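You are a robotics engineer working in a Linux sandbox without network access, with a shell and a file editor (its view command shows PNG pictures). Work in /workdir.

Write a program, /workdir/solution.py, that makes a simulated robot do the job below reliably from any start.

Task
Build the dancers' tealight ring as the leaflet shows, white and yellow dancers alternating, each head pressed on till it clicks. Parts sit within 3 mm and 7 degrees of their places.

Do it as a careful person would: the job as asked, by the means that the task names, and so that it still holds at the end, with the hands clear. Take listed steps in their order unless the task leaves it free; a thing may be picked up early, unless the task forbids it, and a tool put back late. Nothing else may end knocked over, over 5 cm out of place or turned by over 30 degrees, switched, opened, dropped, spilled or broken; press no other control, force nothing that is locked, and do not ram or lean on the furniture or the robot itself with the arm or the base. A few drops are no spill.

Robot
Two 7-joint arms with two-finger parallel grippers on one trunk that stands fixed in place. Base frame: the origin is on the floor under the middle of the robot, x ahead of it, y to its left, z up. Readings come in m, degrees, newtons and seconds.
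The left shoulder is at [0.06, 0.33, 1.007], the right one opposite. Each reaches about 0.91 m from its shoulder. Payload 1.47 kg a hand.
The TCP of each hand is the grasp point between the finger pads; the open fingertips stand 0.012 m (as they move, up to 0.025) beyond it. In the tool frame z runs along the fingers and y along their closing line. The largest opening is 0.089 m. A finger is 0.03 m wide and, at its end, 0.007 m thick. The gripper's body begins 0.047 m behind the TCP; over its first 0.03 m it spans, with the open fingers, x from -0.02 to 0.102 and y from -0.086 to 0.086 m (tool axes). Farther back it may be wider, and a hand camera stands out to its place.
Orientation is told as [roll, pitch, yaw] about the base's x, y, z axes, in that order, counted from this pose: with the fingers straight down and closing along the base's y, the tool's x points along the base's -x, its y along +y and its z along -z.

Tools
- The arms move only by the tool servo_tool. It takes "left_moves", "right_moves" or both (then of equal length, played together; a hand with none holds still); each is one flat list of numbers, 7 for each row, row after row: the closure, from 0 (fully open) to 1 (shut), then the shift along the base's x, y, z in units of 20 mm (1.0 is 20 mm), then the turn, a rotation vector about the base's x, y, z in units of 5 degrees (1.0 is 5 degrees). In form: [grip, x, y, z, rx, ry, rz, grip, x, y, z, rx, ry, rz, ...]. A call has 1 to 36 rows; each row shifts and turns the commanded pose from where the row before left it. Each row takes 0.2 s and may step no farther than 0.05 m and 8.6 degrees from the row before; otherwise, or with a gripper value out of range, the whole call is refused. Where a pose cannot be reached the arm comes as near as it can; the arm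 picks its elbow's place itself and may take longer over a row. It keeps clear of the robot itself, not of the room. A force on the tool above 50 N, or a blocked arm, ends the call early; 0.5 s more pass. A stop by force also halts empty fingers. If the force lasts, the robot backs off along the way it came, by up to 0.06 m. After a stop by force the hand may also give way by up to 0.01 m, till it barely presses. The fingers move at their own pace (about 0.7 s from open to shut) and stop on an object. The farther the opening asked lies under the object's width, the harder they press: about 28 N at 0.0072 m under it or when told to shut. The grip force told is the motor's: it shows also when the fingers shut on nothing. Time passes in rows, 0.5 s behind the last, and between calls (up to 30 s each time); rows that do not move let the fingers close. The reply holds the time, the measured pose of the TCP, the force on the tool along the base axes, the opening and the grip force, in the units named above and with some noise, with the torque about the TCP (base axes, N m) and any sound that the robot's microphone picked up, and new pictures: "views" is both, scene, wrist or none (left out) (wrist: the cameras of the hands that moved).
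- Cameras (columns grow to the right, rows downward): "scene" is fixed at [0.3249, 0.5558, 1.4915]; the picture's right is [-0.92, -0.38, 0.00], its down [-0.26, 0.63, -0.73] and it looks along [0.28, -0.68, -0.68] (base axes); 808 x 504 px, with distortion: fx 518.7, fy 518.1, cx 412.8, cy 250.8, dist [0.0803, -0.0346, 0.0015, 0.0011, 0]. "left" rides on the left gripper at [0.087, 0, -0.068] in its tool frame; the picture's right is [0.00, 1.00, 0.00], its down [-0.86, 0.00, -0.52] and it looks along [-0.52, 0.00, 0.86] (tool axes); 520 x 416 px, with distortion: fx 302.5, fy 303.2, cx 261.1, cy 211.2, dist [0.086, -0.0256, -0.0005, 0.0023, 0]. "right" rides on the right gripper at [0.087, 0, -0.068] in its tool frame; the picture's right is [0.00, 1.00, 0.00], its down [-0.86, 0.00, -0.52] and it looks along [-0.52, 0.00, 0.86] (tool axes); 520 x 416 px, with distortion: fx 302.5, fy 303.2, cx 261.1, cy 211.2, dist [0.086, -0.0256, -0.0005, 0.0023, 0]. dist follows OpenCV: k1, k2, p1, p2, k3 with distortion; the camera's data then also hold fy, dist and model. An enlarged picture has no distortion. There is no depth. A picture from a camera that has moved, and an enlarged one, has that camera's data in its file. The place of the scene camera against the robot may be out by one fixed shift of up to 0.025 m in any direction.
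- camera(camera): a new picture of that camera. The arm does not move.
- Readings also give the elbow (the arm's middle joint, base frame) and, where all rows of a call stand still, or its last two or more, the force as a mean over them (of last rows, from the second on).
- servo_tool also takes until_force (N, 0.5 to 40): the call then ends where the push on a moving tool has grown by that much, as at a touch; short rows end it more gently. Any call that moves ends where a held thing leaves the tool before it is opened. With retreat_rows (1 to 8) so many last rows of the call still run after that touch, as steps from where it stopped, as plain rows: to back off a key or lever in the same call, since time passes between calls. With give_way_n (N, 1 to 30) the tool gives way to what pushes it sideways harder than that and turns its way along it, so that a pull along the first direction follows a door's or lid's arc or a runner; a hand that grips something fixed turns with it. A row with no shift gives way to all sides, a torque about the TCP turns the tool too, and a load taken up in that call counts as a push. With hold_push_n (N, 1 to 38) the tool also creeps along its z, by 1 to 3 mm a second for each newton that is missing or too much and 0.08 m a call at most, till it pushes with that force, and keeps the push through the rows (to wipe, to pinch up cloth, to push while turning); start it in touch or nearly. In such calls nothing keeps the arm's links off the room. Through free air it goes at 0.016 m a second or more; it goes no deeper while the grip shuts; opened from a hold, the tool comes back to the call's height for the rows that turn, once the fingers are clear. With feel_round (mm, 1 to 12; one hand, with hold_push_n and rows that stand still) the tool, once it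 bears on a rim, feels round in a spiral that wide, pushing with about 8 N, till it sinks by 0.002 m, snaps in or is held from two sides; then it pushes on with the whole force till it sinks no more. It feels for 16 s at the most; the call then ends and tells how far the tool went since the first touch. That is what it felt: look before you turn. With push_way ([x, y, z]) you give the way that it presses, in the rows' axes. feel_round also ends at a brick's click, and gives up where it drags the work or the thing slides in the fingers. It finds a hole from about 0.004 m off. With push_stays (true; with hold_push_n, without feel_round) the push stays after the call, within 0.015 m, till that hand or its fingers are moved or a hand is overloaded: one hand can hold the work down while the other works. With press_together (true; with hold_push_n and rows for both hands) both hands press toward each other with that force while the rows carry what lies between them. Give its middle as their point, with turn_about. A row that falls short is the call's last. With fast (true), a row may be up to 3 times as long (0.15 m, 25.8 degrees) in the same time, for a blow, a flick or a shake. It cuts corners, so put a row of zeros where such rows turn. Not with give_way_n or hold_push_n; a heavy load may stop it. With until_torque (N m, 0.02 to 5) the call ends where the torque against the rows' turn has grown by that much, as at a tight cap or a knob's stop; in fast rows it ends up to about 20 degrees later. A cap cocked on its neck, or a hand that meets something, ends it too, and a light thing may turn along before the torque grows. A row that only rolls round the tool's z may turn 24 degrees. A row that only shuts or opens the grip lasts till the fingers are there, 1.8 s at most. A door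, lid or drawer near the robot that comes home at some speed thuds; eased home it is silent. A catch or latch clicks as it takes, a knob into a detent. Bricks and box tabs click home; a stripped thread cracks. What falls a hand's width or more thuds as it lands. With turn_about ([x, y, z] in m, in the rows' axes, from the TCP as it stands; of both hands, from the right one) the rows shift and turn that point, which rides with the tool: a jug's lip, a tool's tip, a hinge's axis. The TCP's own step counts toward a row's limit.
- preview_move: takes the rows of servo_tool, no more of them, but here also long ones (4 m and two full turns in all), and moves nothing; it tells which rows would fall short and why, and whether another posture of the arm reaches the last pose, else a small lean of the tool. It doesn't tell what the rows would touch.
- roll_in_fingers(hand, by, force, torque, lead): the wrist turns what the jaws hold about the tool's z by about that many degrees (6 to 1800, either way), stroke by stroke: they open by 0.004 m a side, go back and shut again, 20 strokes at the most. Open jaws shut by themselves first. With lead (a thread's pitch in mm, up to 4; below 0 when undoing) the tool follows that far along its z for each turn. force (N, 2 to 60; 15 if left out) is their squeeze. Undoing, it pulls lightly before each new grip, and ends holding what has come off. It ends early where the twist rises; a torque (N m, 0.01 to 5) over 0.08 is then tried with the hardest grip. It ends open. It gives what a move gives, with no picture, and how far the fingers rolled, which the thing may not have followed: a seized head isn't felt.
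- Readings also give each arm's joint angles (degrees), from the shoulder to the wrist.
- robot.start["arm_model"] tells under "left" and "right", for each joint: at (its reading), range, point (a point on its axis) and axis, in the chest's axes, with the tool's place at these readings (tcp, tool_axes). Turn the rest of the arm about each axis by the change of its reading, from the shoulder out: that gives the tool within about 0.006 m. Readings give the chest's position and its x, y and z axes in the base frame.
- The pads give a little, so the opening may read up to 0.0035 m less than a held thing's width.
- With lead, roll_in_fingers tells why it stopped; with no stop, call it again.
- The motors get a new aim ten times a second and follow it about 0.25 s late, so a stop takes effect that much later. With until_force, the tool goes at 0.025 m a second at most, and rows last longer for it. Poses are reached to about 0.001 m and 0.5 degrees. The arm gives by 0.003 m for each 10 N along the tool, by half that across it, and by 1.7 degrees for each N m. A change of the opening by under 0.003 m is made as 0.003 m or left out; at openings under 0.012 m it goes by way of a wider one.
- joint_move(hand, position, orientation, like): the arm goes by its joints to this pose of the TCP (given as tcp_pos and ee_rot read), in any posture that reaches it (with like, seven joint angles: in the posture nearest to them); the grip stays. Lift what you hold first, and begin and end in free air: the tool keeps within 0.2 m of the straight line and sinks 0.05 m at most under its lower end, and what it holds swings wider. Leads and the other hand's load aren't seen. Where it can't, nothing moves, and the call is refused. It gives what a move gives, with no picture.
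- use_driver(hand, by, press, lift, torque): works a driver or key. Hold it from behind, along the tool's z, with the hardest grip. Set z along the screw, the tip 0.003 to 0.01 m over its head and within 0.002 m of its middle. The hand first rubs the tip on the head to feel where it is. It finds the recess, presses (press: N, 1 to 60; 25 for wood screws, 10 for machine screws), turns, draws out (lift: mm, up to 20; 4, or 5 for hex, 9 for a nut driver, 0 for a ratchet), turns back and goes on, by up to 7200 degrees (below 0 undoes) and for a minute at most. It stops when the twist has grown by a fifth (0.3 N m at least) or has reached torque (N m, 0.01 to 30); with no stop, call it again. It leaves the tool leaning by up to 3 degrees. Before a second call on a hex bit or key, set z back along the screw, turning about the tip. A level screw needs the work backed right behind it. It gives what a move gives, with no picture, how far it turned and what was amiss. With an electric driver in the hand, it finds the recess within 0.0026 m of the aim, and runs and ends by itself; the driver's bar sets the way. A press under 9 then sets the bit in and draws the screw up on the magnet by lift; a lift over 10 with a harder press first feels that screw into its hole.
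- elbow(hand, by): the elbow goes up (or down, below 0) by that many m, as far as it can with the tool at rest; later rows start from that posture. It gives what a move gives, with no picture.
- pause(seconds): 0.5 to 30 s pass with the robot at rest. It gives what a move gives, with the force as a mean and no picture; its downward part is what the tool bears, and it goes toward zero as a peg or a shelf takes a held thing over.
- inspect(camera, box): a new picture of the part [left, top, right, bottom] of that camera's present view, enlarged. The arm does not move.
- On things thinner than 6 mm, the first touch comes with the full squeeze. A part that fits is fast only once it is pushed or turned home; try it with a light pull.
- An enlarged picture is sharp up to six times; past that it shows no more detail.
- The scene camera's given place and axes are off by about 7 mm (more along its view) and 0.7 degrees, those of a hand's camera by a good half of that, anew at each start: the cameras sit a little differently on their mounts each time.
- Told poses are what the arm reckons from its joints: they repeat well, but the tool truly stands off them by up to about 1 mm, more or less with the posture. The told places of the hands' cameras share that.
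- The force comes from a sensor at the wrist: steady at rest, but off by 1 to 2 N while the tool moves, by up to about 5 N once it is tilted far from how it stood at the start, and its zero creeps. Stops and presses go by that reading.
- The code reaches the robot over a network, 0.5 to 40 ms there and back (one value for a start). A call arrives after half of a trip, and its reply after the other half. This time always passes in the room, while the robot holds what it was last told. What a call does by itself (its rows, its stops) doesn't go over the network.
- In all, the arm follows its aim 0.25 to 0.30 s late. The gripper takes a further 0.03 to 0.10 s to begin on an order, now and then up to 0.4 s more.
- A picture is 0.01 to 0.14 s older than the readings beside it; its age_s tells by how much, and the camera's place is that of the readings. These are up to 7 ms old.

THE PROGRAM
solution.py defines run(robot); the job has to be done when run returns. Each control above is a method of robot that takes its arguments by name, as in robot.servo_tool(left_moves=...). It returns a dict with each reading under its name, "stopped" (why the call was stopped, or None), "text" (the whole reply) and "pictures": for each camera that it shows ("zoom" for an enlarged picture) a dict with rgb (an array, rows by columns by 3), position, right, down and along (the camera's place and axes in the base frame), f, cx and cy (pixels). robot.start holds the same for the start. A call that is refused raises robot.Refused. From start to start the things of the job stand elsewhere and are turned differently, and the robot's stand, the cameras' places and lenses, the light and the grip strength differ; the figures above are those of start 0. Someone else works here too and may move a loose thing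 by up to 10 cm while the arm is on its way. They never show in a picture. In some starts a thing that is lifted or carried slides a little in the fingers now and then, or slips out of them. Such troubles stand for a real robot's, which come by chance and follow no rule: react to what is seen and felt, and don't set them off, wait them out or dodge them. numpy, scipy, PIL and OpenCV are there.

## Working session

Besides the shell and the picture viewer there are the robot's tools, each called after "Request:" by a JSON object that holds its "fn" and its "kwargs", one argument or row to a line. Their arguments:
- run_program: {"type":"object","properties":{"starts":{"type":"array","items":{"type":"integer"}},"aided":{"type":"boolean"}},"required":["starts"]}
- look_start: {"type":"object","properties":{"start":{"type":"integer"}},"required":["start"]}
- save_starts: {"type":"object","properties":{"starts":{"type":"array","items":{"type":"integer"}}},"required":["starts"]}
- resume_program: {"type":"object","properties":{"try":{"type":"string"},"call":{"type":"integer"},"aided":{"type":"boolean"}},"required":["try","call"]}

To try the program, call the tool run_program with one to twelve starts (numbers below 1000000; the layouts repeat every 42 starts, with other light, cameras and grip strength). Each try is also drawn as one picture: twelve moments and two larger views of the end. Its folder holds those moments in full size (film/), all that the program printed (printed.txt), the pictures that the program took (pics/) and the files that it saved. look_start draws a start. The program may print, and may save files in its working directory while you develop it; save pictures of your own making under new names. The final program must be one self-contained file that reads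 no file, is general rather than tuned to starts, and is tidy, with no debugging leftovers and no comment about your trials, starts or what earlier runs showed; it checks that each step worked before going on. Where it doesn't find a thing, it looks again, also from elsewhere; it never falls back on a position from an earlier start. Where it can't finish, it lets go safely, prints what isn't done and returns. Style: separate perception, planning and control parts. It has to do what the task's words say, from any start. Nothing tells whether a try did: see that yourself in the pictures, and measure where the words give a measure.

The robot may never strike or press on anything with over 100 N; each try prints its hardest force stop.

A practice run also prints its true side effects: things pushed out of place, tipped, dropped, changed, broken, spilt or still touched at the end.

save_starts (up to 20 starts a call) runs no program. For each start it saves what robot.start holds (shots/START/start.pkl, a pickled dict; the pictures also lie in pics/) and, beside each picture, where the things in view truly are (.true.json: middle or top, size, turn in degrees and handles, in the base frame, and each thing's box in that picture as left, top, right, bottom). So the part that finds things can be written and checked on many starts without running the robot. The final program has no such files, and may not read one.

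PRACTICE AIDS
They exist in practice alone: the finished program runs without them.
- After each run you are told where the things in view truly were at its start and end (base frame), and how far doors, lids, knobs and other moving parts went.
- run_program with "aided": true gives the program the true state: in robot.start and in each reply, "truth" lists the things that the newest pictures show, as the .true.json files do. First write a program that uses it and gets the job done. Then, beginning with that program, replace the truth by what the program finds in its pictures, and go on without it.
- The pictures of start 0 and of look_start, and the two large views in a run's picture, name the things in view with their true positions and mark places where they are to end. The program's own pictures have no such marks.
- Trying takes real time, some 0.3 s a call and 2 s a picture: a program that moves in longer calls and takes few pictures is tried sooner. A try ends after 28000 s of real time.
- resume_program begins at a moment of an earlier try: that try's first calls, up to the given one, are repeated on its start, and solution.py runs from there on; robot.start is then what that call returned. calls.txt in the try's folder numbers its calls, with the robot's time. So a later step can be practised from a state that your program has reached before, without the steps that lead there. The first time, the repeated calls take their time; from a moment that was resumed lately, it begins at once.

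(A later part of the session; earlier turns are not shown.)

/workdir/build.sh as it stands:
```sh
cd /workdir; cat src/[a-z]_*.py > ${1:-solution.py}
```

Request:
{"fn": "run_program", "kwargs": {
  "starts": [72,73,74,75,76,77,78,79,80,81,82,83]
}}

```text
start 72: the program ran to its end; ended at 772 s after 581 calls; force stops 0; side effects: none; picture: runs/046_start72/film.png
truly, at the start (base frame, m): slotted disc middle [0.578, 0.1, 0.749], turned -89.0 degrees; dancer middle [0.464, 0.362, 0.791], turned -90.0 degrees; dancer middle [0.534, 0.362, 0.791], turned -90.0 degrees; dancer middle [0.604, 0.363, 0.791], turned -90.0 degrees; dancer middle [0.605, 0.273, 0.791], turned -90.0 degrees; dancer middle [0.535, 0.272, 0.791], turned -90.0 degrees; dancer middle [0.465, 0.272, 0.791], turned -90.0 degrees; brass holder middle [0.412, -0.196, 0.752], turned -143.0 degrees; battery tealight middle [0.501, -0.374, 0.763], turned 13.0 degrees; clear tube shade middle [0.637, -0.156, 0.785], turned -90.0 degrees; bead head middle [0.394, -0.111, 0.749], turned -100.0 degrees; bead head middle [0.402, -0.056, 0.749], turned -19.0 degrees; bead head middle [0.661, -0.3, 0.749], turned 0.0 degrees; bead head middle [0.732, -0.185, 0.749], turned -128.0 degrees; bead head middle [0.537, -0.157, 0.757], turned -90.0 degrees; bead head middle [0.729, -0.267, 0.749], turned -41.0 degrees
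truly, at the end (base frame, m): slotted disc middle [0.578, 0.1, 0.749], turned -89.0 degrees; dancer middle [0.639, 0.101, 0.791], turned 91.0 degrees; dancer middle [0.608, 0.154, 0.791], turned 151.0 degrees; dancer middle [0.549, 0.047, 0.791], turned 151.0 degrees; dancer middle [0.61, 0.048, 0.791], turned 31.0 degrees; dancer middle [0.547, 0.152, 0.791], turned 31.0 degrees; dancer middle [0.517, 0.099, 0.791], turned -89.0 degrees; brass holder middle [0.578, 0.1, 0.76], turned -125.0 degrees; battery tealight middle [0.578, 0.101, 0.775], turned 64.0 degrees; clear tube shade middle [0.579, 0.101, 0.795], turned -59.0 degrees; bead head middle [0.547, 0.152, 0.834], turned -103.0 degrees; bead head middle [0.61, 0.048, 0.834], turned -51.0 degrees; bead head middle [0.549, 0.047, 0.834], turned -140.0 degrees; bead head middle [0.608, 0.154, 0.834], turned -83.0 degrees; bead head middle [0.517, 0.099, 0.834], turned -72.0 degrees; bead head middle [0.639, 0.101, 0.834], turned -20.0 degrees
The ring is built.
filled 15 calls 581 clock 771.8 real 867

start 73: the program ran to its end; ended at 632 s after 494 calls; force stops 0; side effects: none; picture: runs/046_start73/film.png
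truly, at the start (base frame, m): slotted disc middle [0.502, 0.014, 0.749], turned -93.0 degrees; dancer middle [0.435, 0.319, 0.791], turned -79.0 degrees; dancer middle [0.504, 0.333, 0.791], turned -79.0 degrees; dancer middle [0.572, 0.347, 0.791], turned -79.0 degrees; dancer middle [0.59, 0.259, 0.791], turned -79.0 degrees; dancer middle [0.521, 0.245, 0.791], turned -79.0 degrees; dancer middle [0.453, 0.231, 0.791], turned -79.0 degrees; brass holder middle [0.355, -0.031, 0.752], turned -104.0 degrees; battery tealight middle [0.433, -0.395, 0.763], turned 90.0 degrees; clear tube shade middle [0.343, -0.152, 0.777], turned 38.0 degrees; bead head middle [0.514, -0.448, 0.749], turned -104.0 degrees; bead head middle [0.324, -0.247, 0.749], turned -17.0 degrees; bead head middle [0.363, -0.286, 0.749], turned -83.0 degrees; bead head middle [0.637, -0.299, 0.749], turned -41.0 degrees; bead head middle [0.47, -0.23, 0.757], turned -90.0 degrees; bead head middle [0.628, -0.173, 0.749], turned 143.0 degrees
truly, at the end (base frame, m): slotted disc middle [0.502, 0.014, 0.749], turned -93.0 degrees; dancer middle [0.536, 0.064, 0.791], turned -33.0 degrees; dancer middle [0.475, 0.068, 0.791], turned 27.0 degrees; dancer middle [0.53, -0.041, 0.791], turned 27.0 degrees; dancer middle [0.564, 0.011, 0.791], turned -93.0 degrees; dancer middle [0.442, 0.017, 0.791], turned -93.0 degrees; dancer middle [0.469, -0.037, 0.791], turned -33.0 degrees; brass holder middle [0.503, 0.014, 0.76], turned -105.0 degrees; battery tealight middle [0.503, 0.015, 0.775], turned 136.0 degrees; clear tube shade middle [0.503, 0.014, 0.795], turned 48.0 degrees; bead head middle [0.536, 0.064, 0.834], turned -15.0 degrees; bead head middle [0.442, 0.017, 0.834], turned -6.0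 degrees; bead head middle [0.53, -0.041, 0.834], turned -73.0 degrees; bead head middle [0.475, 0.068, 0.834], turned 4.0 degrees; bead head middle [0.564, 0.011, 0.834], turned -79.0 degrees; bead head middle [0.469, -0.037, 0.834], turned 9.0 degrees
The ring is built.
filled 15 calls 494 clock 631.9 real 746

start 74: the program ran to its end; ended at 772 s after 597 calls; force stops 0; side effects: none; picture: runs/046_start74/film.png
truly, at the start (base frame, m): slotted disc middle [0.581, 0.102, 0.749], turned -93.0 degrees; dancer middle [0.465, 0.425, 0.791], turned -94.0 degrees; dancer middle [0.535, 0.42, 0.791], turned -94.0 degrees; dancer middle [0.605, 0.415, 0.791], turned -94.0 degrees; dancer middle [0.599, 0.325, 0.791], turned -94.0 degrees; dancer middle [0.529, 0.33, 0.791], turned -94.0 degrees; dancer middle [0.459, 0.335, 0.791], turned -94.0 degrees; brass holder middle [0.612, -0.065, 0.76], turned -100.0 degrees; battery tealight middle [0.65, -0.227, 0.77], turned 18.0 degrees; clear tube shade middle [0.489, -0.218, 0.783], turned -66.0 degrees; bead head middle [0.56, -0.28, 0.749], turned -140.0 degrees; bead head middle [0.397, -0.002, 0.749], turned 25.0 degrees; bead head middle [0.415, -0.112, 0.749], turned -143.0 degrees; bead head middle [0.382, 0.109, 0.749], turned -103.0 degrees; bead head middle [0.547, -0.117, 0.757], turned -100.0 degrees; bead head middle [0.39, -0.208, 0.749], turned -66.0 degrees
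truly, at the end (base frame, m): slotted disc middle [0.581, 0.103, 0.749], turned -93.0 degrees; dancer middle [0.643, 0.099, 0.791], turned 87.0 degrees; dancer middle [0.615, 0.154, 0.791], turned 147.0 degrees; dancer middle [0.548, 0.051, 0.791], turned 147.0 degrees; dancer middle [0.609, 0.048, 0.791], turned -153.0 degrees; dancer middle [0.554, 0.157, 0.791], turned -152.0 degrees; dancer middle [0.521, 0.106, 0.791], turned -93.0 degrees; brass holder middle [0.582, 0.103, 0.76], turned -87.0 degrees; battery tealight middle [0.582, 0.103, 0.775], turned 52.0 degrees; clear tube shade middle [0.582, 0.103, 0.795], turned -107.0 degrees; bead head middle [0.643, 0.099, 0.834], turned -114.0 degrees; bead head middle [0.609, 0.048, 0.834], turned 4.0 degrees; bead head middle [0.615, 0.154, 0.834], turned -134.0 degrees; bead head middle [0.548, 0.051, 0.834], turned -169.0 degrees; bead head middle [0.521, 0.106, 0.834], turned -100.0 degrees; bead head middle [0.554, 0.157, 0.834], turned 3.0 degrees
The ring is built.
filled 15 calls 597 clock 772.3 real 889

start 75: the program ran to its end; ended at 665 s after 518 calls; force stops 0; side effects: none; picture: runs/046_start75/film.png
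truly, at the start (base frame, m): slotted disc middle [0.59, -0.042, 0.749], turned -98.0 degrees; dancer middle [0.535, 0.272, 0.791], turned -81.0 degrees; dancer middle [0.604, 0.283, 0.791], turned -81.0 degrees; dancer middle [0.673, 0.294, 0.791], turned -81.0 degrees; dancer middle [0.687, 0.205, 0.791], turned -81.0 degrees; dancer middle [0.618, 0.194, 0.791], turned -81.0 degrees; dancer middle [0.549, 0.183, 0.791], turned -81.0 degrees; brass holder middle [0.625, -0.218, 0.76], turned -90.0 degrees; battery tealight middle [0.451, -0.408, 0.763], turned 62.0 degrees; clear tube shade middle [0.67, -0.28, 0.785], turned -90.0 degrees; bead head middle [0.614, -0.365, 0.757], turned 18.0 degrees; bead head middle [0.588, -0.421, 0.749], turned -177.0 degrees; bead head middle [0.809, -0.312, 0.749], turned -44.0 degrees; bead head middle [0.442, -0.212, 0.749], turned 96.0 degrees; bead head middle [0.57, -0.28, 0.757], turned -90.0 degrees; bead head middle [0.746, -0.356, 0.749], turned 1.0 degrees
truly, at the end (base frame, m): slotted disc middle [0.57, -0.039, 0.749], turned -98.0 degrees; dancer middle [0.608, 0.009, 0.791], turned -38.0 degrees; dancer middle [0.548, 0.018, 0.791], turned 22.0 degrees; dancer middle [0.593, -0.095, 0.791], turned 22.0 degrees; dancer middle [0.631, -0.047, 0.791], turned -98.0 degrees; dancer middle [0.51, -0.03, 0.791], turned -98.0 degrees; dancer middle [0.533, -0.087, 0.791], turned -38.0 degrees; brass holder middle [0.57, -0.039, 0.76], turned -39.0 degrees; battery tealight middle [0.571, -0.039, 0.775], turned 96.0 degrees; clear tube shade middle [0.57, -0.038, 0.795], turned -75.0 degrees; bead head middle [0.631, -0.047, 0.834], turned 23.0 degrees; bead head middle [0.608, 0.009, 0.834], turned -109.0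 degrees; bead head middle [0.51, -0.03, 0.834], turned -10.0 degrees; bead head middle [0.593, -0.095, 0.834], turned 103.0 degrees; bead head middle [0.533, -0.087, 0.834], turned -40.0 degrees; bead head middle [0.548, 0.018, 0.834], turned 21.0 degrees
The ring is built.
filled 15 calls 518 clock 664.7 real 798

start 76: the program ran to its end; ended at 777 s after 568 calls; force stops 0; side effects: none; picture: runs/046_start76/film.png
truly, at the start (base frame, m): slotted disc middle [0.523, 0.09, 0.749], turned -76.0 degrees; dancer middle [0.439, 0.365, 0.791], turned -80.0 degrees; dancer middle [0.508, 0.377, 0.791], turned -80.0 degrees; dancer middle [0.577, 0.388, 0.791], turned -80.0 degrees; dancer middle [0.592, 0.3, 0.791], turned -80.0 degrees; dancer middle [0.523, 0.288, 0.791], turned -80.0 degrees; dancer middle [0.454, 0.276, 0.791], turned -80.0 degrees; brass holder middle [0.355, 0.145, 0.752], turned -28.0 degrees; battery tealight middle [0.361, -0.089, 0.763], turned -16.0 degrees; clear tube shade middle [0.579, -0.154, 0.785], turned -85.0 degrees; bead head middle [0.542, -0.332, 0.749], turned 116.0 degrees; bead head middle [0.342, -0.027, 0.749], turned -36.0 degrees; bead head middle [0.368, -0.213, 0.749], turned -19.0 degrees; bead head middle [0.484, -0.392, 0.749], turned 163.0 degrees; bead head middle [0.48, -0.164, 0.757], turned -85.0 degrees; bead head middle [0.372, -0.333, 0.749], turned 120.0 degrees
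truly, at the end (base frame, m): slotted disc middle [0.523, 0.09, 0.749], turned -76.0 degrees; dancer middle [0.583, 0.105, 0.791], turned -76.0 degrees; dancer middle [0.464, 0.076, 0.791], turned -76.0 degrees; dancer middle [0.507, 0.032, 0.791], turned -16.0 degrees; dancer middle [0.566, 0.046, 0.791], turned 44.0 degrees; dancer middle [0.481, 0.134, 0.791], turned 44.0 degrees; dancer middle [0.54, 0.149, 0.791], turned -16.0 degrees; brass holder middle [0.524, 0.09, 0.76], turned -24.0 degrees; battery tealight middle [0.523, 0.091, 0.775], turned -4.0 degrees; clear tube shade middle [0.524, 0.091, 0.795], turned -55.0 degrees; bead head middle [0.507, 0.032, 0.834], turned 178.0 degrees; bead head middle [0.566, 0.046, 0.834], turned -21.0 degrees; bead head middle [0.54, 0.149, 0.834], turned 24.0 degrees; bead head middle [0.481, 0.134, 0.834], turned -72.0 degrees; bead head middle [0.464, 0.076, 0.834], turned -73.0 degrees; bead head middle [0.583, 0.105, 0.834], turned -134.0 degrees
The ring is built.
filled 15 calls 568 clock 776.9 real 877

start 77: the program ran to its end; ended at 754 s after 582 calls; force stops 0; side effects: none; picture: runs/046_start77/film.png
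truly, at the start (base frame, m): slotted disc middle [0.597, 0.119, 0.749], turned -105.0 degrees; dancer middle [0.537, 0.436, 0.791], turned -101.0 degrees; dancer middle [0.606, 0.423, 0.791], turned -101.0 degrees; dancer middle [0.675, 0.41, 0.791], turned -101.0 degrees; dancer middle [0.658, 0.322, 0.791], turned -101.0 degrees; dancer middle [0.589, 0.335, 0.791], turned -101.0 degrees; dancer middle [0.52, 0.347, 0.791], turned -101.0 degrees; brass holder middle [0.437, -0.01, 0.752], turned 129.0 degrees; battery tealight middle [0.749, -0.278, 0.763], turned -101.0 degrees; clear tube shade middle [0.67, -0.13, 0.785], turned -90.0 degrees; bead head middle [0.428, 0.183, 0.749], turned 49.0 degrees; bead head middle [0.474, -0.106, 0.749], turned 162.0 degrees; bead head middle [0.454, 0.136, 0.749], turned -65.0 degrees; bead head middle [0.587, -0.3, 0.749], turned 127.0 degrees; bead head middle [0.57, -0.13, 0.757], turned -90.0 degrees; bead head middle [0.781, -0.153, 0.749], turned -90.0 degrees
truly, at the end (base frame, m): slotted disc middle [0.549, 0.086, 0.749], turned -104.0 degrees; dancer middle [0.591, 0.13, 0.791], turned 136.0 degrees; dancer middle [0.507, 0.042, 0.791], turned 136.0 degrees; dancer middle [0.566, 0.027, 0.791], turned -164.0 degrees; dancer middle [0.608, 0.071, 0.791], turned 76.0 degrees; dancer middle [0.49, 0.101, 0.791], turned 76.0 degrees; dancer middle [0.533, 0.145, 0.791], turned -164.0 degrees; brass holder middle [0.549, 0.086, 0.76], turned 144.0 degrees; battery tealight middle [0.55, 0.087, 0.775], turned -55.0 degrees; clear tube shade middle [0.549, 0.087, 0.795], turned -60.0 degrees; bead head middle [0.566, 0.027, 0.834], turned -98.0 degrees; bead head middle [0.507, 0.042, 0.834], turned -166.0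 degrees; bead head middle [0.591, 0.13, 0.834], turned -80.0 degrees; bead head middle [0.49, 0.101, 0.834], turned 144.0 degrees; bead head middle [0.608, 0.071, 0.834], turned -86.0 degrees; bead head middle [0.533, 0.145, 0.834], turned -32.0 degrees
The ring is built.
filled 15 calls 582 clock 754.2 real 894

start 78: the program ran to its end; ended at 650 s after 503 calls; force stops 0; side effects: none; picture: runs/046_start78/film.png
truly, at the start (base frame, m): slotted disc middle [0.614, -0.079, 0.749], turned -98.0 degrees; dancer middle [0.527, 0.229, 0.791], turned -93.0 degrees; dancer middle [0.596, 0.225, 0.791], turned -93.0 degrees; dancer middle [0.666, 0.221, 0.791], turned -93.0 degrees; dancer middle [0.661, 0.131, 0.791], turned -93.0 degrees; dancer middle [0.591, 0.135, 0.791], turned -93.0 degrees; dancer middle [0.521, 0.139, 0.791], turned -93.0 degrees; brass holder middle [0.653, -0.255, 0.76], turned -94.0 degrees; battery tealight middle [0.446, -0.137, 0.763], turned 102.0 degrees; clear tube shade middle [0.549, -0.501, 0.777], turned -156.0 degrees; bead head middle [0.42, -0.359, 0.749], turned -41.0 degrees; bead head middle [0.435, -0.447, 0.749], turned 42.0 degrees; bead head middle [0.678, -0.452, 0.749], turned 11.0 degrees; bead head middle [0.463, -0.24, 0.749], turned -135.0 degrees; bead head middle [0.594, -0.313, 0.757], turned -94.0 degrees; bead head middle [0.645, -0.489, 0.749], turned -171.0 degrees
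truly, at the end (base frame, m): slotted disc middle [0.57, -0.041, 0.749], turned -98.0 degrees; dancer middle [0.608, 0.007, 0.791], turned -38.0 degrees; dancer middle [0.548, 0.016, 0.791], turned 22.0 degrees; dancer middle [0.593, -0.097, 0.791], turned 22.0 degrees; dancer middle [0.533, -0.089, 0.791], turned -38.0 degrees; dancer middle [0.51, -0.032, 0.791], turned -98.0 degrees; dancer middle [0.631, -0.049, 0.791], turned -98.0 degrees; brass holder middle [0.57, -0.04, 0.76], turned -57.0 degrees; battery tealight middle [0.571, -0.04, 0.775], turned 111.0 degrees; clear tube shade middle [0.571, -0.04, 0.795], turned -101.0 degrees; bead head middle [0.608, 0.007, 0.834], turned 13.0 degrees; bead head middle [0.51, -0.032, 0.834], turned 92.0 degrees; bead head middle [0.593, -0.097, 0.834], turned -13.0 degrees; bead head middle [0.533, -0.089, 0.834], turned -99.0 degrees; bead head middle [0.631, -0.049, 0.834], turned -72.0 degrees; bead head middle [0.548, 0.016, 0.834], turned -134.0 degrees
The ring is built.
filled 15 calls 503 clock 650.0 real 755

start 79: the program ran to its end; ended at 675 s after 530 calls; force stops 0; side effects: none; picture: runs/046_start79/film.png
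truly, at the start (base frame, m): slotted disc middle [0.601, -0.075, 0.749], turned -89.0 degrees; dancer middle [0.502, 0.227, 0.791], turned -89.0 degrees; dancer middle [0.572, 0.228, 0.791], turned -89.0 degrees; dancer middle [0.642, 0.229, 0.791], turned -89.0 degrees; dancer middle [0.644, 0.139, 0.791], turned -89.0 degrees; dancer middle [0.574, 0.138, 0.791], turned -89.0 degrees; dancer middle [0.504, 0.137, 0.791], turned -89.0 degrees; brass holder middle [0.816, -0.335, 0.752], turned -95.0 degrees; battery tealight middle [0.495, -0.505, 0.763], turned -78.0 degrees; clear tube shade middle [0.572, -0.543, 0.777], turned 42.0 degrees; bead head middle [0.445, -0.092, 0.749], turned 11.0 degrees; bead head middle [0.454, -0.351, 0.749], turned -20.0 degrees; bead head middle [0.454, -0.397, 0.749], turned -10.0 degrees; bead head middle [0.449, -0.16, 0.749], turned 48.0 degrees; bead head middle [0.57, -0.33, 0.757], turned -90.0 degrees; bead head middle [0.45, -0.303, 0.749], turned 53.0 degrees
truly, at the end (base frame, m): slotted disc middle [0.567, -0.038, 0.749], turned -89.0 degrees; dancer middle [0.629, -0.037, 0.791], turned -89.0 degrees; dancer middle [0.507, -0.039, 0.791], turned -89.0 degrees; dancer middle [0.538, -0.091, 0.791], turned -30.0 degrees; dancer middle [0.599, -0.09, 0.791], turned 31.0 degrees; dancer middle [0.536, 0.015, 0.791], turned 31.0 degrees; dancer middle [0.597, 0.016, 0.791], turned -29.0 degrees; brass holder middle [0.568, -0.038, 0.76], turned 69.0 degrees; battery tealight middle [0.568, -0.038, 0.775], turned -30.0 degrees; clear tube shade middle [0.568, -0.037, 0.795], turned 93.0 degrees; bead head middle [0.507, -0.039, 0.834], turned 134.0 degrees; bead head middle [0.536, 0.015, 0.834], turned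 88.0 degrees; bead head middle [0.629, -0.037, 0.834], turned 80.0 degrees; bead head middle [0.597, 0.016, 0.834], turned 114.0 degrees; bead head middle [0.599, -0.09, 0.834], turned -52.0 degrees; bead head middle [0.538, -0.091, 0.834], turned 101.0 degrees
The ring is built.
filled 15 calls 530 clock 674.9 real 769

start 80: the program ran to its end; ended at 669 s after 509 calls; force stops 0; side effects: none; picture: runs/046_start80/film.png
truly, at the start (base frame, m): slotted disc middle [0.572, 0.089, 0.749], turned -76.0 degrees; dancer middle [0.467, 0.384, 0.791], turned -98.0 degrees; dancer middle [0.536, 0.375, 0.791], turned -98.0 degrees; dancer middle [0.606, 0.365, 0.791], turned -98.0 degrees; dancer middle [0.593, 0.276, 0.791], turned -98.0 degrees; dancer middle [0.524, 0.285, 0.791], turned -98.0 degrees; dancer middle [0.455, 0.295, 0.791], turned -98.0 degrees; brass holder middle [0.575, -0.118, 0.76], turned -90.0 degrees; battery tealight middle [0.66, -0.291, 0.767], turned -118.0 degrees; clear tube shade middle [0.577, -0.347, 0.777], turned 27.0 degrees; bead head middle [0.738, -0.254, 0.749], turned 38.0 degrees; bead head middle [0.384, -0.146, 0.749], turned -58.0 degrees; bead head middle [0.567, -0.27, 0.757], turned -19.0 degrees; bead head middle [0.778, -0.183, 0.749], turned 12.0 degrees; bead head middle [0.52, -0.18, 0.757], turned -90.0 degrees; bead head middle [0.45, -0.321, 0.749], turned -53.0 degrees
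truly, at the end (base frame, m): slotted disc middle [0.573, 0.089, 0.749], turned -76.0 degrees; dancer middle [0.632, 0.104, 0.791], turned 104.0 degrees; dancer middle [0.514, 0.074, 0.791], turned 104.0 degrees; dancer middle [0.557, 0.031, 0.791], turned 164.0 degrees; dancer middle [0.616, 0.046, 0.791], turned -136.0 degrees; dancer middle [0.531, 0.133, 0.791], turned -136.0 degrees; dancer middle [0.59, 0.148, 0.791], turned 164.0 degrees; brass holder middle [0.573, 0.089, 0.76], turned -61.0 degrees; battery tealight middle [0.574, 0.089, 0.775], turned -136.0 degrees; clear tube shade middle [0.574, 0.09, 0.795], turned 69.0 degrees; bead head middle [0.531, 0.133, 0.834], turned 4.0 degrees; bead head middle [0.514, 0.074, 0.834], turned -69.0 degrees; bead head middle [0.616, 0.046, 0.834], turned -37.0 degrees; bead head middle [0.557, 0.031, 0.834], turned 69.0 degrees; bead head middle [0.59, 0.148, 0.834], turned -45.0 degrees; bead head middle [0.632, 0.104, 0.834], turned -46.0 degrees
The ring is built.
filled 15 calls 509 clock 669.0 real 795

start 81: the program ran to its end; ended at 652 s after 523 calls; force stops 0; side effects: none; picture: runs/046_start81/film.png
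truly, at the start (base frame, m): slotted disc middle [0.533, -0.058, 0.749], turned -59.0 degrees; dancer middle [0.463, 0.213, 0.791], turned -84.0 degrees; dancer middle [0.533, 0.221, 0.791], turned -84.0 degrees; dancer middle [0.602, 0.229, 0.791], turned -84.0 degrees; dancer middle [0.612, 0.139, 0.791], turned -84.0 degrees; dancer middle [0.542, 0.131, 0.791], turned -84.0 degrees; dancer middle [0.473, 0.124, 0.791], turned -84.0 degrees; brass holder middle [0.657, -0.428, 0.758], turned 146.0 degrees; battery tealight middle [0.584, -0.381, 0.77], turned -96.0 degrees; clear tube shade middle [0.533, -0.47, 0.777], turned -112.0 degrees; bead head middle [0.407, -0.266, 0.749], turned -121.0 degrees; bead head middle [0.395, -0.046, 0.749], turned -153.0 degrees; bead head middle [0.384, -0.414, 0.749], turned 20.0 degrees; bead head middle [0.393, -0.355, 0.749], turned -46.0 degrees; bead head middle [0.535, -0.313, 0.757], turned -96.0 degrees; bead head middle [0.835, -0.33, 0.749], turned 41.0 degrees
truly, at the end (base frame, m): slotted disc middle [0.533, -0.058, 0.749], turned -59.0 degrees; dancer middle [0.586, -0.026, 0.791], turned -59.0 degrees; dancer middle [0.532, 0.003, 0.791], turned 1.0 degrees; dancer middle [0.48, -0.029, 0.791], turned -119.0 degrees; dancer middle [0.587, -0.087, 0.791], turned -119.0 degrees; dancer middle [0.535, -0.119, 0.791], turned -179.0 degrees; dancer middle [0.481, -0.09, 0.791], turned -59.0 degrees; brass holder middle [0.533, -0.058, 0.76], turned 108.0 degrees; battery tealight middle [0.533, -0.057, 0.775], turned -79.0 degrees; clear tube shade middle [0.534, -0.058, 0.795], turned -68.0 degrees; bead head middle [0.535, -0.119, 0.834], turned -135.0 degrees; bead head middle [0.587, -0.087, 0.834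], turned 60.0 degrees; bead head middle [0.586, -0.026, 0.834], turned 51.0 degrees; bead head middle [0.48, -0.029, 0.834], turned -33.0 degrees; bead head middle [0.481, -0.09, 0.834], turned -67.0 degrees; bead head middle [0.532, 0.003, 0.834], turned 178.0 degrees
The ring is built.
filled 15 calls 523 clock 651.5 real 756

start 82: the program ran to its end; ended at 610 s after 492 calls; force stops 0; side effects: none; picture: runs/046_start82/film.png
truly, at the start (base frame, m): slotted disc middle [0.5, 0.044, 0.749], turned -90.0 degrees; dancer middle [0.417, 0.311, 0.791], turned -85.0 degrees; dancer middle [0.486, 0.317, 0.791], turned -85.0 degrees; dancer middle [0.556, 0.323, 0.791], turned -85.0 degrees; dancer middle [0.564, 0.233, 0.791], turned -85.0 degrees; dancer middle [0.494, 0.227, 0.791], turned -85.0 degrees; dancer middle [0.424, 0.222, 0.791], turned -85.0 degrees; brass holder middle [0.349, -0.129, 0.752], turned 43.0 degrees; battery tealight middle [0.643, -0.218, 0.763], turned 23.0 degrees; clear tube shade middle [0.57, -0.23, 0.785], turned -90.0 degrees; bead head middle [0.342, -0.191, 0.749], turned 127.0 degrees; bead head middle [0.362, -0.313, 0.749], turned -125.0 degrees; bead head middle [0.646, -0.291, 0.749], turned -8.0 degrees; bead head middle [0.34, -0.244, 0.749], turned -128.0 degrees; bead head middle [0.47, -0.23, 0.757], turned -90.0 degrees; bead head middle [0.674, -0.334, 0.749], turned 123.0 degrees
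truly, at the end (base frame, m): slotted disc middle [0.501, 0.045, 0.749], turned -90.0 degrees; dancer middle [0.562, 0.045, 0.791], turned -89.0 degrees; dancer middle [0.531, 0.098, 0.791], turned -30.0 degrees; dancer middle [0.471, -0.008, 0.791], turned -30.0 degrees; dancer middle [0.532, -0.008, 0.791], turned 30.0 degrees; dancer middle [0.47, 0.098, 0.791], turned 30.0 degrees; dancer middle [0.44, 0.044, 0.791], turned -90.0 degrees; brass holder middle [0.501, 0.045, 0.76], turned 56.0 degrees; battery tealight middle [0.501, 0.044, 0.775], turned 68.0 degrees; clear tube shade middle [0.5, 0.045, 0.795], turned -57.0 degrees; bead head middle [0.44, 0.044, 0.834], turned 129.0 degrees; bead head middle [0.562, 0.045, 0.834], turned -111.0 degrees; bead head middle [0.531, 0.098, 0.834], turned 53.0 degrees; bead head middle [0.471, -0.008, 0.834], turned -97.0 degrees; bead head middle [0.532, -0.008, 0.834], turned -18.0 degrees; bead head middle [0.47, 0.098, 0.834], turned 168.0 degrees
The ring is built.
filled 15 calls 492 clock 610.5 real 705

start 83: the program ran to its end; ended at 626 s after 499 calls; force stops 0; side effects: none; picture: runs/046_start83/film.png
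truly, at the start (base frame, m): slotted disc middle [0.495, 0.037, 0.749], turned -89.0 degrees; dancer middle [0.436, 0.319, 0.791], turned -87.0 degrees; dancer middle [0.506, 0.323, 0.791], turned -87.0 degrees; dancer middle [0.576, 0.327, 0.791], turned -87.0 degrees; dancer middle [0.581, 0.237, 0.791], turned -87.0 degrees; dancer middle [0.511, 0.233, 0.791], turned -87.0 degrees; dancer middle [0.441, 0.229, 0.791], turned -87.0 degrees; brass holder middle [0.525, -0.168, 0.76], turned -90.0 degrees; battery tealight middle [0.69, -0.26, 0.763], turned 73.0 degrees; clear tube shade middle [0.313, -0.226, 0.777], turned 162.0 degrees; bead head middle [0.377, -0.199, 0.749], turned 121.0 degrees; bead head middle [0.575, -0.359, 0.749], turned 20.0 degrees; bead head middle [0.552, -0.314, 0.757], turned -43.0 degrees; bead head middle [0.492, -0.396, 0.749], turned -152.0 degrees; bead head middle [0.47, -0.23, 0.757], turned -90.0 degrees; bead head middle [0.383, -0.388, 0.749], turned -156.0 degrees
truly, at the end (base frame, m): slotted disc middle [0.496, 0.038, 0.749], turned -89.0 degrees; dancer middle [0.557, 0.04, 0.791], turned -89.0 degrees; dancer middle [0.526, 0.092, 0.791], turned -29.0 degrees; dancer middle [0.467, -0.015, 0.791], turned -29.0 degrees; dancer middle [0.528, -0.014, 0.791], turned 31.0 degrees; dancer middle [0.465, 0.09, 0.791], turned 31.0 degrees; dancer middle [0.435, 0.037, 0.791], turned -89.0 degrees; brass holder middle [0.496, 0.038, 0.76], turned -61.0 degrees; battery tealight middle [0.495, 0.038, 0.775], turned 118.0 degrees; clear tube shade middle [0.496, 0.039, 0.795], turned -179.0 degrees; bead head middle [0.435, 0.037, 0.834], turned 152.0 degrees; bead head middle [0.467, -0.015, 0.834], turned 159.0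 degrees; bead head middle [0.528, -0.014, 0.834], turned -11.0 degrees; bead head middle [0.557, 0.04, 0.834], turned -133.0 degrees; bead head middle [0.526, 0.092, 0.834], turned -56.0 degrees; bead head middle [0.465, 0.09, 0.834], turned -111.0 degrees
The ring is built.
filled 15 calls 499 clock 625.6 real 713
```

```bash
cd /workdir; for s in 72 73 74 75 76 77 78 79 80 81 82 83; do echo == $s; grep -a '!!!!' runs/046_start$s/log.txt | cut -c1-170; done
```

```text
== 72
[338  451.5] !!!! TROUBLE the head is not where it was @ fill/pick/confirmed
== 73
== 74
[249  319.2] !!!! TROUBLE the yellow dancer slipped out of the fingers @ fill/_insert2/insert/travel/fly/swing/call
== 75
== 76
[ 71  120.3] !!!! TROUBLE the holder slipped out of the fingers @ fill/pick/rise/move/line/rows/call
[370  530.8] !!!! TROUBLE the head does not go in @ fill/_insert2/insert
== 77
[ 57   95.6] !!!! TROUBLE the disc is not where it was @ make_room/move_disc/pick/confirmed
== 78
== 79
== 80
== 81
== 82
== 83
```

```bash
cd /workdir && grep -a -E '^\[ *(4[5-9]|5[0-9]|[6-9][0-9]|10[0-9]) ' runs/046_start77/log.txt | grep -a -v -E '    \. |look ' | cut -c1-190 | head -30; echo; grep -a -E '^\[(36[0-9]|37[0-9]) ' runs/046_start76/log.txt | cut -c1-200 | head -40
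```

```text
[ 46   65.4] calibrate 6 views disc [0.5969 0.1188 0.749 ] lean 0.0 yaw 45.4 sc 0.92 mount [-3.473   2.3467  2.9845] [-0.044   0.1204  0.1062] (0.5s)
[ 52   77.8] list_loose 
[ 52   77.8] sought_fallen ['white dancer [0.6738 0.4099 0.7921] lean 0.2 yaw -100.4 sc 0.48'] (3.1s)
[ 52   77.8] sought_fallen [] (0.0s)
[ 52   77.8] ==== STEP filled 0 real 109
[ 52   77.8] disc_place [0.558 0.078 0.74 ] (0.0s)
[ 52   77.8] shifting left grip [ 0. 49. 31.] pitch 0 open 0.078 [[0.573 0.076 0.771] tilt 0 cam -30 c0] [[0.534 0.035 0.771] tilt 0 cam -30 c0] (1.9s)
[ 55   94.0] confirmed disc [0.5968 0.1192 0.749 ] lean 0.0 yaw 45.4 sc 0.00 (0.0s)
[ 57   95.6] confirmed TROUBLE the disc is not where it was
[ 57   95.6] !!!! TROUBLE the disc is not where it was @ make_room/move_disc/pick/confirmed
[ 57   95.6] ==== STEP filled 0 real 125
[ 77  121.2] find_disc disc [0.5457 0.1771 0.749 ] lean 0.0 yaw 45.8 sc 0.82 ; leaflet [0.8024 0.1227 0.8699] lean 0.0 yaw 10.4 sc 0.88 (2.5s)
[ 77  121.2] two_lookouts left (0.2s)
[ 81  130.1] follow_disc disc [0.546  0.1775 0.749 ] lean 0.0 yaw 45.9 sc 0.93 (0.1s)
[ 81  130.1] seen_at_seat holder [0.5465 0.1787 0.7599] lean 0.0 yaw 46.0 sc 0.00 (0.0s)
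[ 81  130.1] seen_at_seat holder [0.5462 0.1793 0.7534] lean 5.8 yaw 45.6 sc 0.00 (0.0s)
[ 81  130.1] holds False (0.0s)
[ 81  130.1] seen_at_seat white dancer [0.5889 0.2196 0.7915] lean 0.2 yaw 135.8 sc 0.00 (0.0s)
[ 81  130.1] seen_at_seat white dancer [0.5895 0.2201 0.7899] lean 3.0 yaw 136.6 sc 0.00 (0.1s)
[ 81  130.1] holds False (0.1s)
[ 81  130.1] seen_at_seat white dancer [0.487  0.1908 0.7916] lean 0.1 yaw -104.2 sc 0.00 (0.0s)
[ 81  130.1] seen_at_seat white dancer [0.4864 0.1919 0.7895] lean 1.5 yaw -105.0 sc 0.00 (0.1s)
[ 81  130.1] holds False (0.1s)
[ 81  130.1] seen_at_seat white dancer [0.5617 0.1211 0.7915] lean 0.0 yaw 15.7 sc -0.00 (0.0s)
[ 81  130.1] seen_at_seat white dancer [0.561  0.1213 0.7923] lean 0.6 yaw 14.7 sc -0.00 (0.1s)
[ 81  130.1] holds False (0.1s)
[ 81  130.1] seen_at_seat yellow dancer [0.53   0.2354 0.7915] lean 0.1 yaw -165.1 sc 0.00 (0.0s)
[ 81  130.1] seen_at_seat yellow dancer [0.5312 0.2371 0.793 ] lean 1.6 yaw -164.2 sc 0.00 (0.1s)
[ 81  130.1] holds False (0.1s)
[ 81  130.1] seen_at_seat yellow dancer [0.504  0.1348 0.7914] lean 0.2 yaw -48.4 sc -0.00 (0.0s)

[360  517.2]     . servo r 2r g1.00 d[0. 0. 0.]  -> [ 0.3709 -0.3342  0.7672] F [0.4 0.7 0.3] w 0.0189  
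[361  518.8]     . servo r 5r g1.00 d[ 0.   0.  18.8]  -> [ 0.3714 -0.3336  0.7827] F [0.2 0.9 0.1] w 0.0189  
[362  520.6]     . servo r 6r g1.00 d[  0.   0. 127.]  -> [ 0.3712 -0.3339  0.8889] F [0.1 0.8 0.2] w 0.0189  
[363  520.6]     look pick
[363  520.6] in_hand head [ 0.3715 -0.3345  0.8773] lean 0.0 yaw -177.0 sc 0.85 change [-0.   0.6 -6.4] (0.1s)
[364  523.4]     . joint r   -> [0.5819 0.1055 0.8894] F [0.1 0.7 0.1] w 0.0189  
[365  523.4]     look insert
[365  523.4] in_hand head [0.5823 0.1052 0.8773] lean 0.2 yaw -150.6 sc 0.82 change [ 0.  -0.2  0.5] (0.1s)
[365  523.4] follow_disc disc [0.5232 0.0891 0.749 ] lean 0.0 yaw 14.8 sc 0.66 (0.1s)
[365  523.4] seen_at_seat white dancer [0.5823 0.1046 0.7915] lean 0.1 yaw 104.7 sc 0.69 (0.0s)
[366  524.5]     . servo r 2r g1.00 d[ -0.1  -1.3 -33.6]  -> [0.5814 0.1047 0.872 ] F [ 0.   0.8 -0.1] w 0.0189  
[367  524.5]     look insert
[367  524.5] in_hand head [0.5816 0.1048 0.86  ] lean 0.2 yaw -150.1 sc 0.81 change [-0.1 -0.3 -0.1] (0.1s)
[367  524.5] follow_disc disc [0.5228 0.0892 0.749 ] lean 0.0 yaw 14.8 sc 0.66 (0.1s)
[367  524.5] seen_at_seat white dancer [0.5819 0.1048 0.7915] lean 0.1 yaw 104.8 sc 0.71 (0.0s)
[368  526.0]     . servo r 2r g1.00 d[  0.5   0.  -25.9] {'until_force': 8} -> [0.5825 0.1045 0.8595] F [0.2 0.7 0. ] w 0.0189  
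[369  529.2]     . servo r 13r g1.00 d[0. 0. 0.] {'hold_push_n': 3} -> [0.5825 0.1044 0.8494] F [0.  0.5 2.8] w 0.0189  
[370  530.8]     . servo r 5r g1.00 d[0. 0. 0.] {'hold_push_n': 10} -> [0.5837 0.1051 0.8494] F [-0.7 -1.1  9.7] w 0.0189  
[370  530.8] !!!! TROUBLE the head does not go in @ fill/_insert2/insert
[370  530.8] ==== STEP filled 9 real 595
[371  531.9]     . servo r 3r g1.00 d[ 0.   0.  55.1]  -> [0.5827 0.1046 0.878 ] F [0.  0.7 0.3] w 0.0189  
[372  532.9]     . servo r 2r g1.00 d[ 2.   1.  16.3]  -> [0.5829 0.105  0.8865] F [ 0.   0.6 -0.2] w 0.0189  
[373  534.5]     . joint r   -> [0.503  0.0848 1.0383] F [ 0.   0.3 -0.2] w 0.0189  
[374  534.5]     look look_again
[374  534.5] find_disc disc [0.5232 0.0895 0.749 ] lean 0.0 yaw 14.6 sc 0.63 ; leaflet [0.6888 0.1063 0.8699] lean 0.0 yaw -2.5 sc 0.89 (0.1s)
[374  534.5] ==== STEP filled 9 real 602
[375  537.5]     . joint r   -> [0.582  0.1051 0.886 ] F [0.  0.6 0.3] w 0.0189  
[376  537.5]     look insert
[376  537.5] in_hand head [0.5816 0.1051 0.8738] lean 0.3 yaw -75.5 sc 0.83 change [-0.  -0.5  0.2] (0.1s)
[376  537.5] follow_disc disc [0.5229 0.089  0.749 ] lean 0.0 yaw 14.7 sc 0.68 (0.1s)
[376  537.5] seen_at_seat white dancer [0.582  0.1046 0.7915] lean 0.1 yaw 104.6 sc 0.50 (0.0s)
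[377  538.6]     . servo r 2r g1.00 d[  0.9  -1.2 -26.6]  -> [0.5831 0.1045 0.8733] F [ 0.1  0.6 -0.1] w 0.0189  
[378  538.6]     look insert
[378  538.6] in_hand head [0.5824 0.1045 0.8608] lean 0.5 yaw -75.3 sc 0.85 change [ 0.  -0.1  0.3] (0.1s)
[378  538.6] follow_disc disc [0.523 0.089 0.749] lean 0.0 yaw 14.7 sc 0.69 (0.1s)
[378  538.6] seen_at_seat white dancer [0.5821 0.1044 0.7915] lean 0.1 yaw 104.5 sc 0.47 (0.0s)
[379  540.2]     . servo r 2r g1.00 d[ -0.8  -0.3 -27.6] {'until_force': 8} -> [0.5825 0.1043 0.858 ] F [0.1 0.7 0. ] w 0.0189  
```

```bash
cd /workdir && bash build.sh && python lint.py solution.py 1 && md5sum solution.py && cp solution.py solution_047.py
```

```text
unused globals []
unused methods []
long lines []
e76e337680c28b1f4c8533bdbe6381a5  solution.py
```

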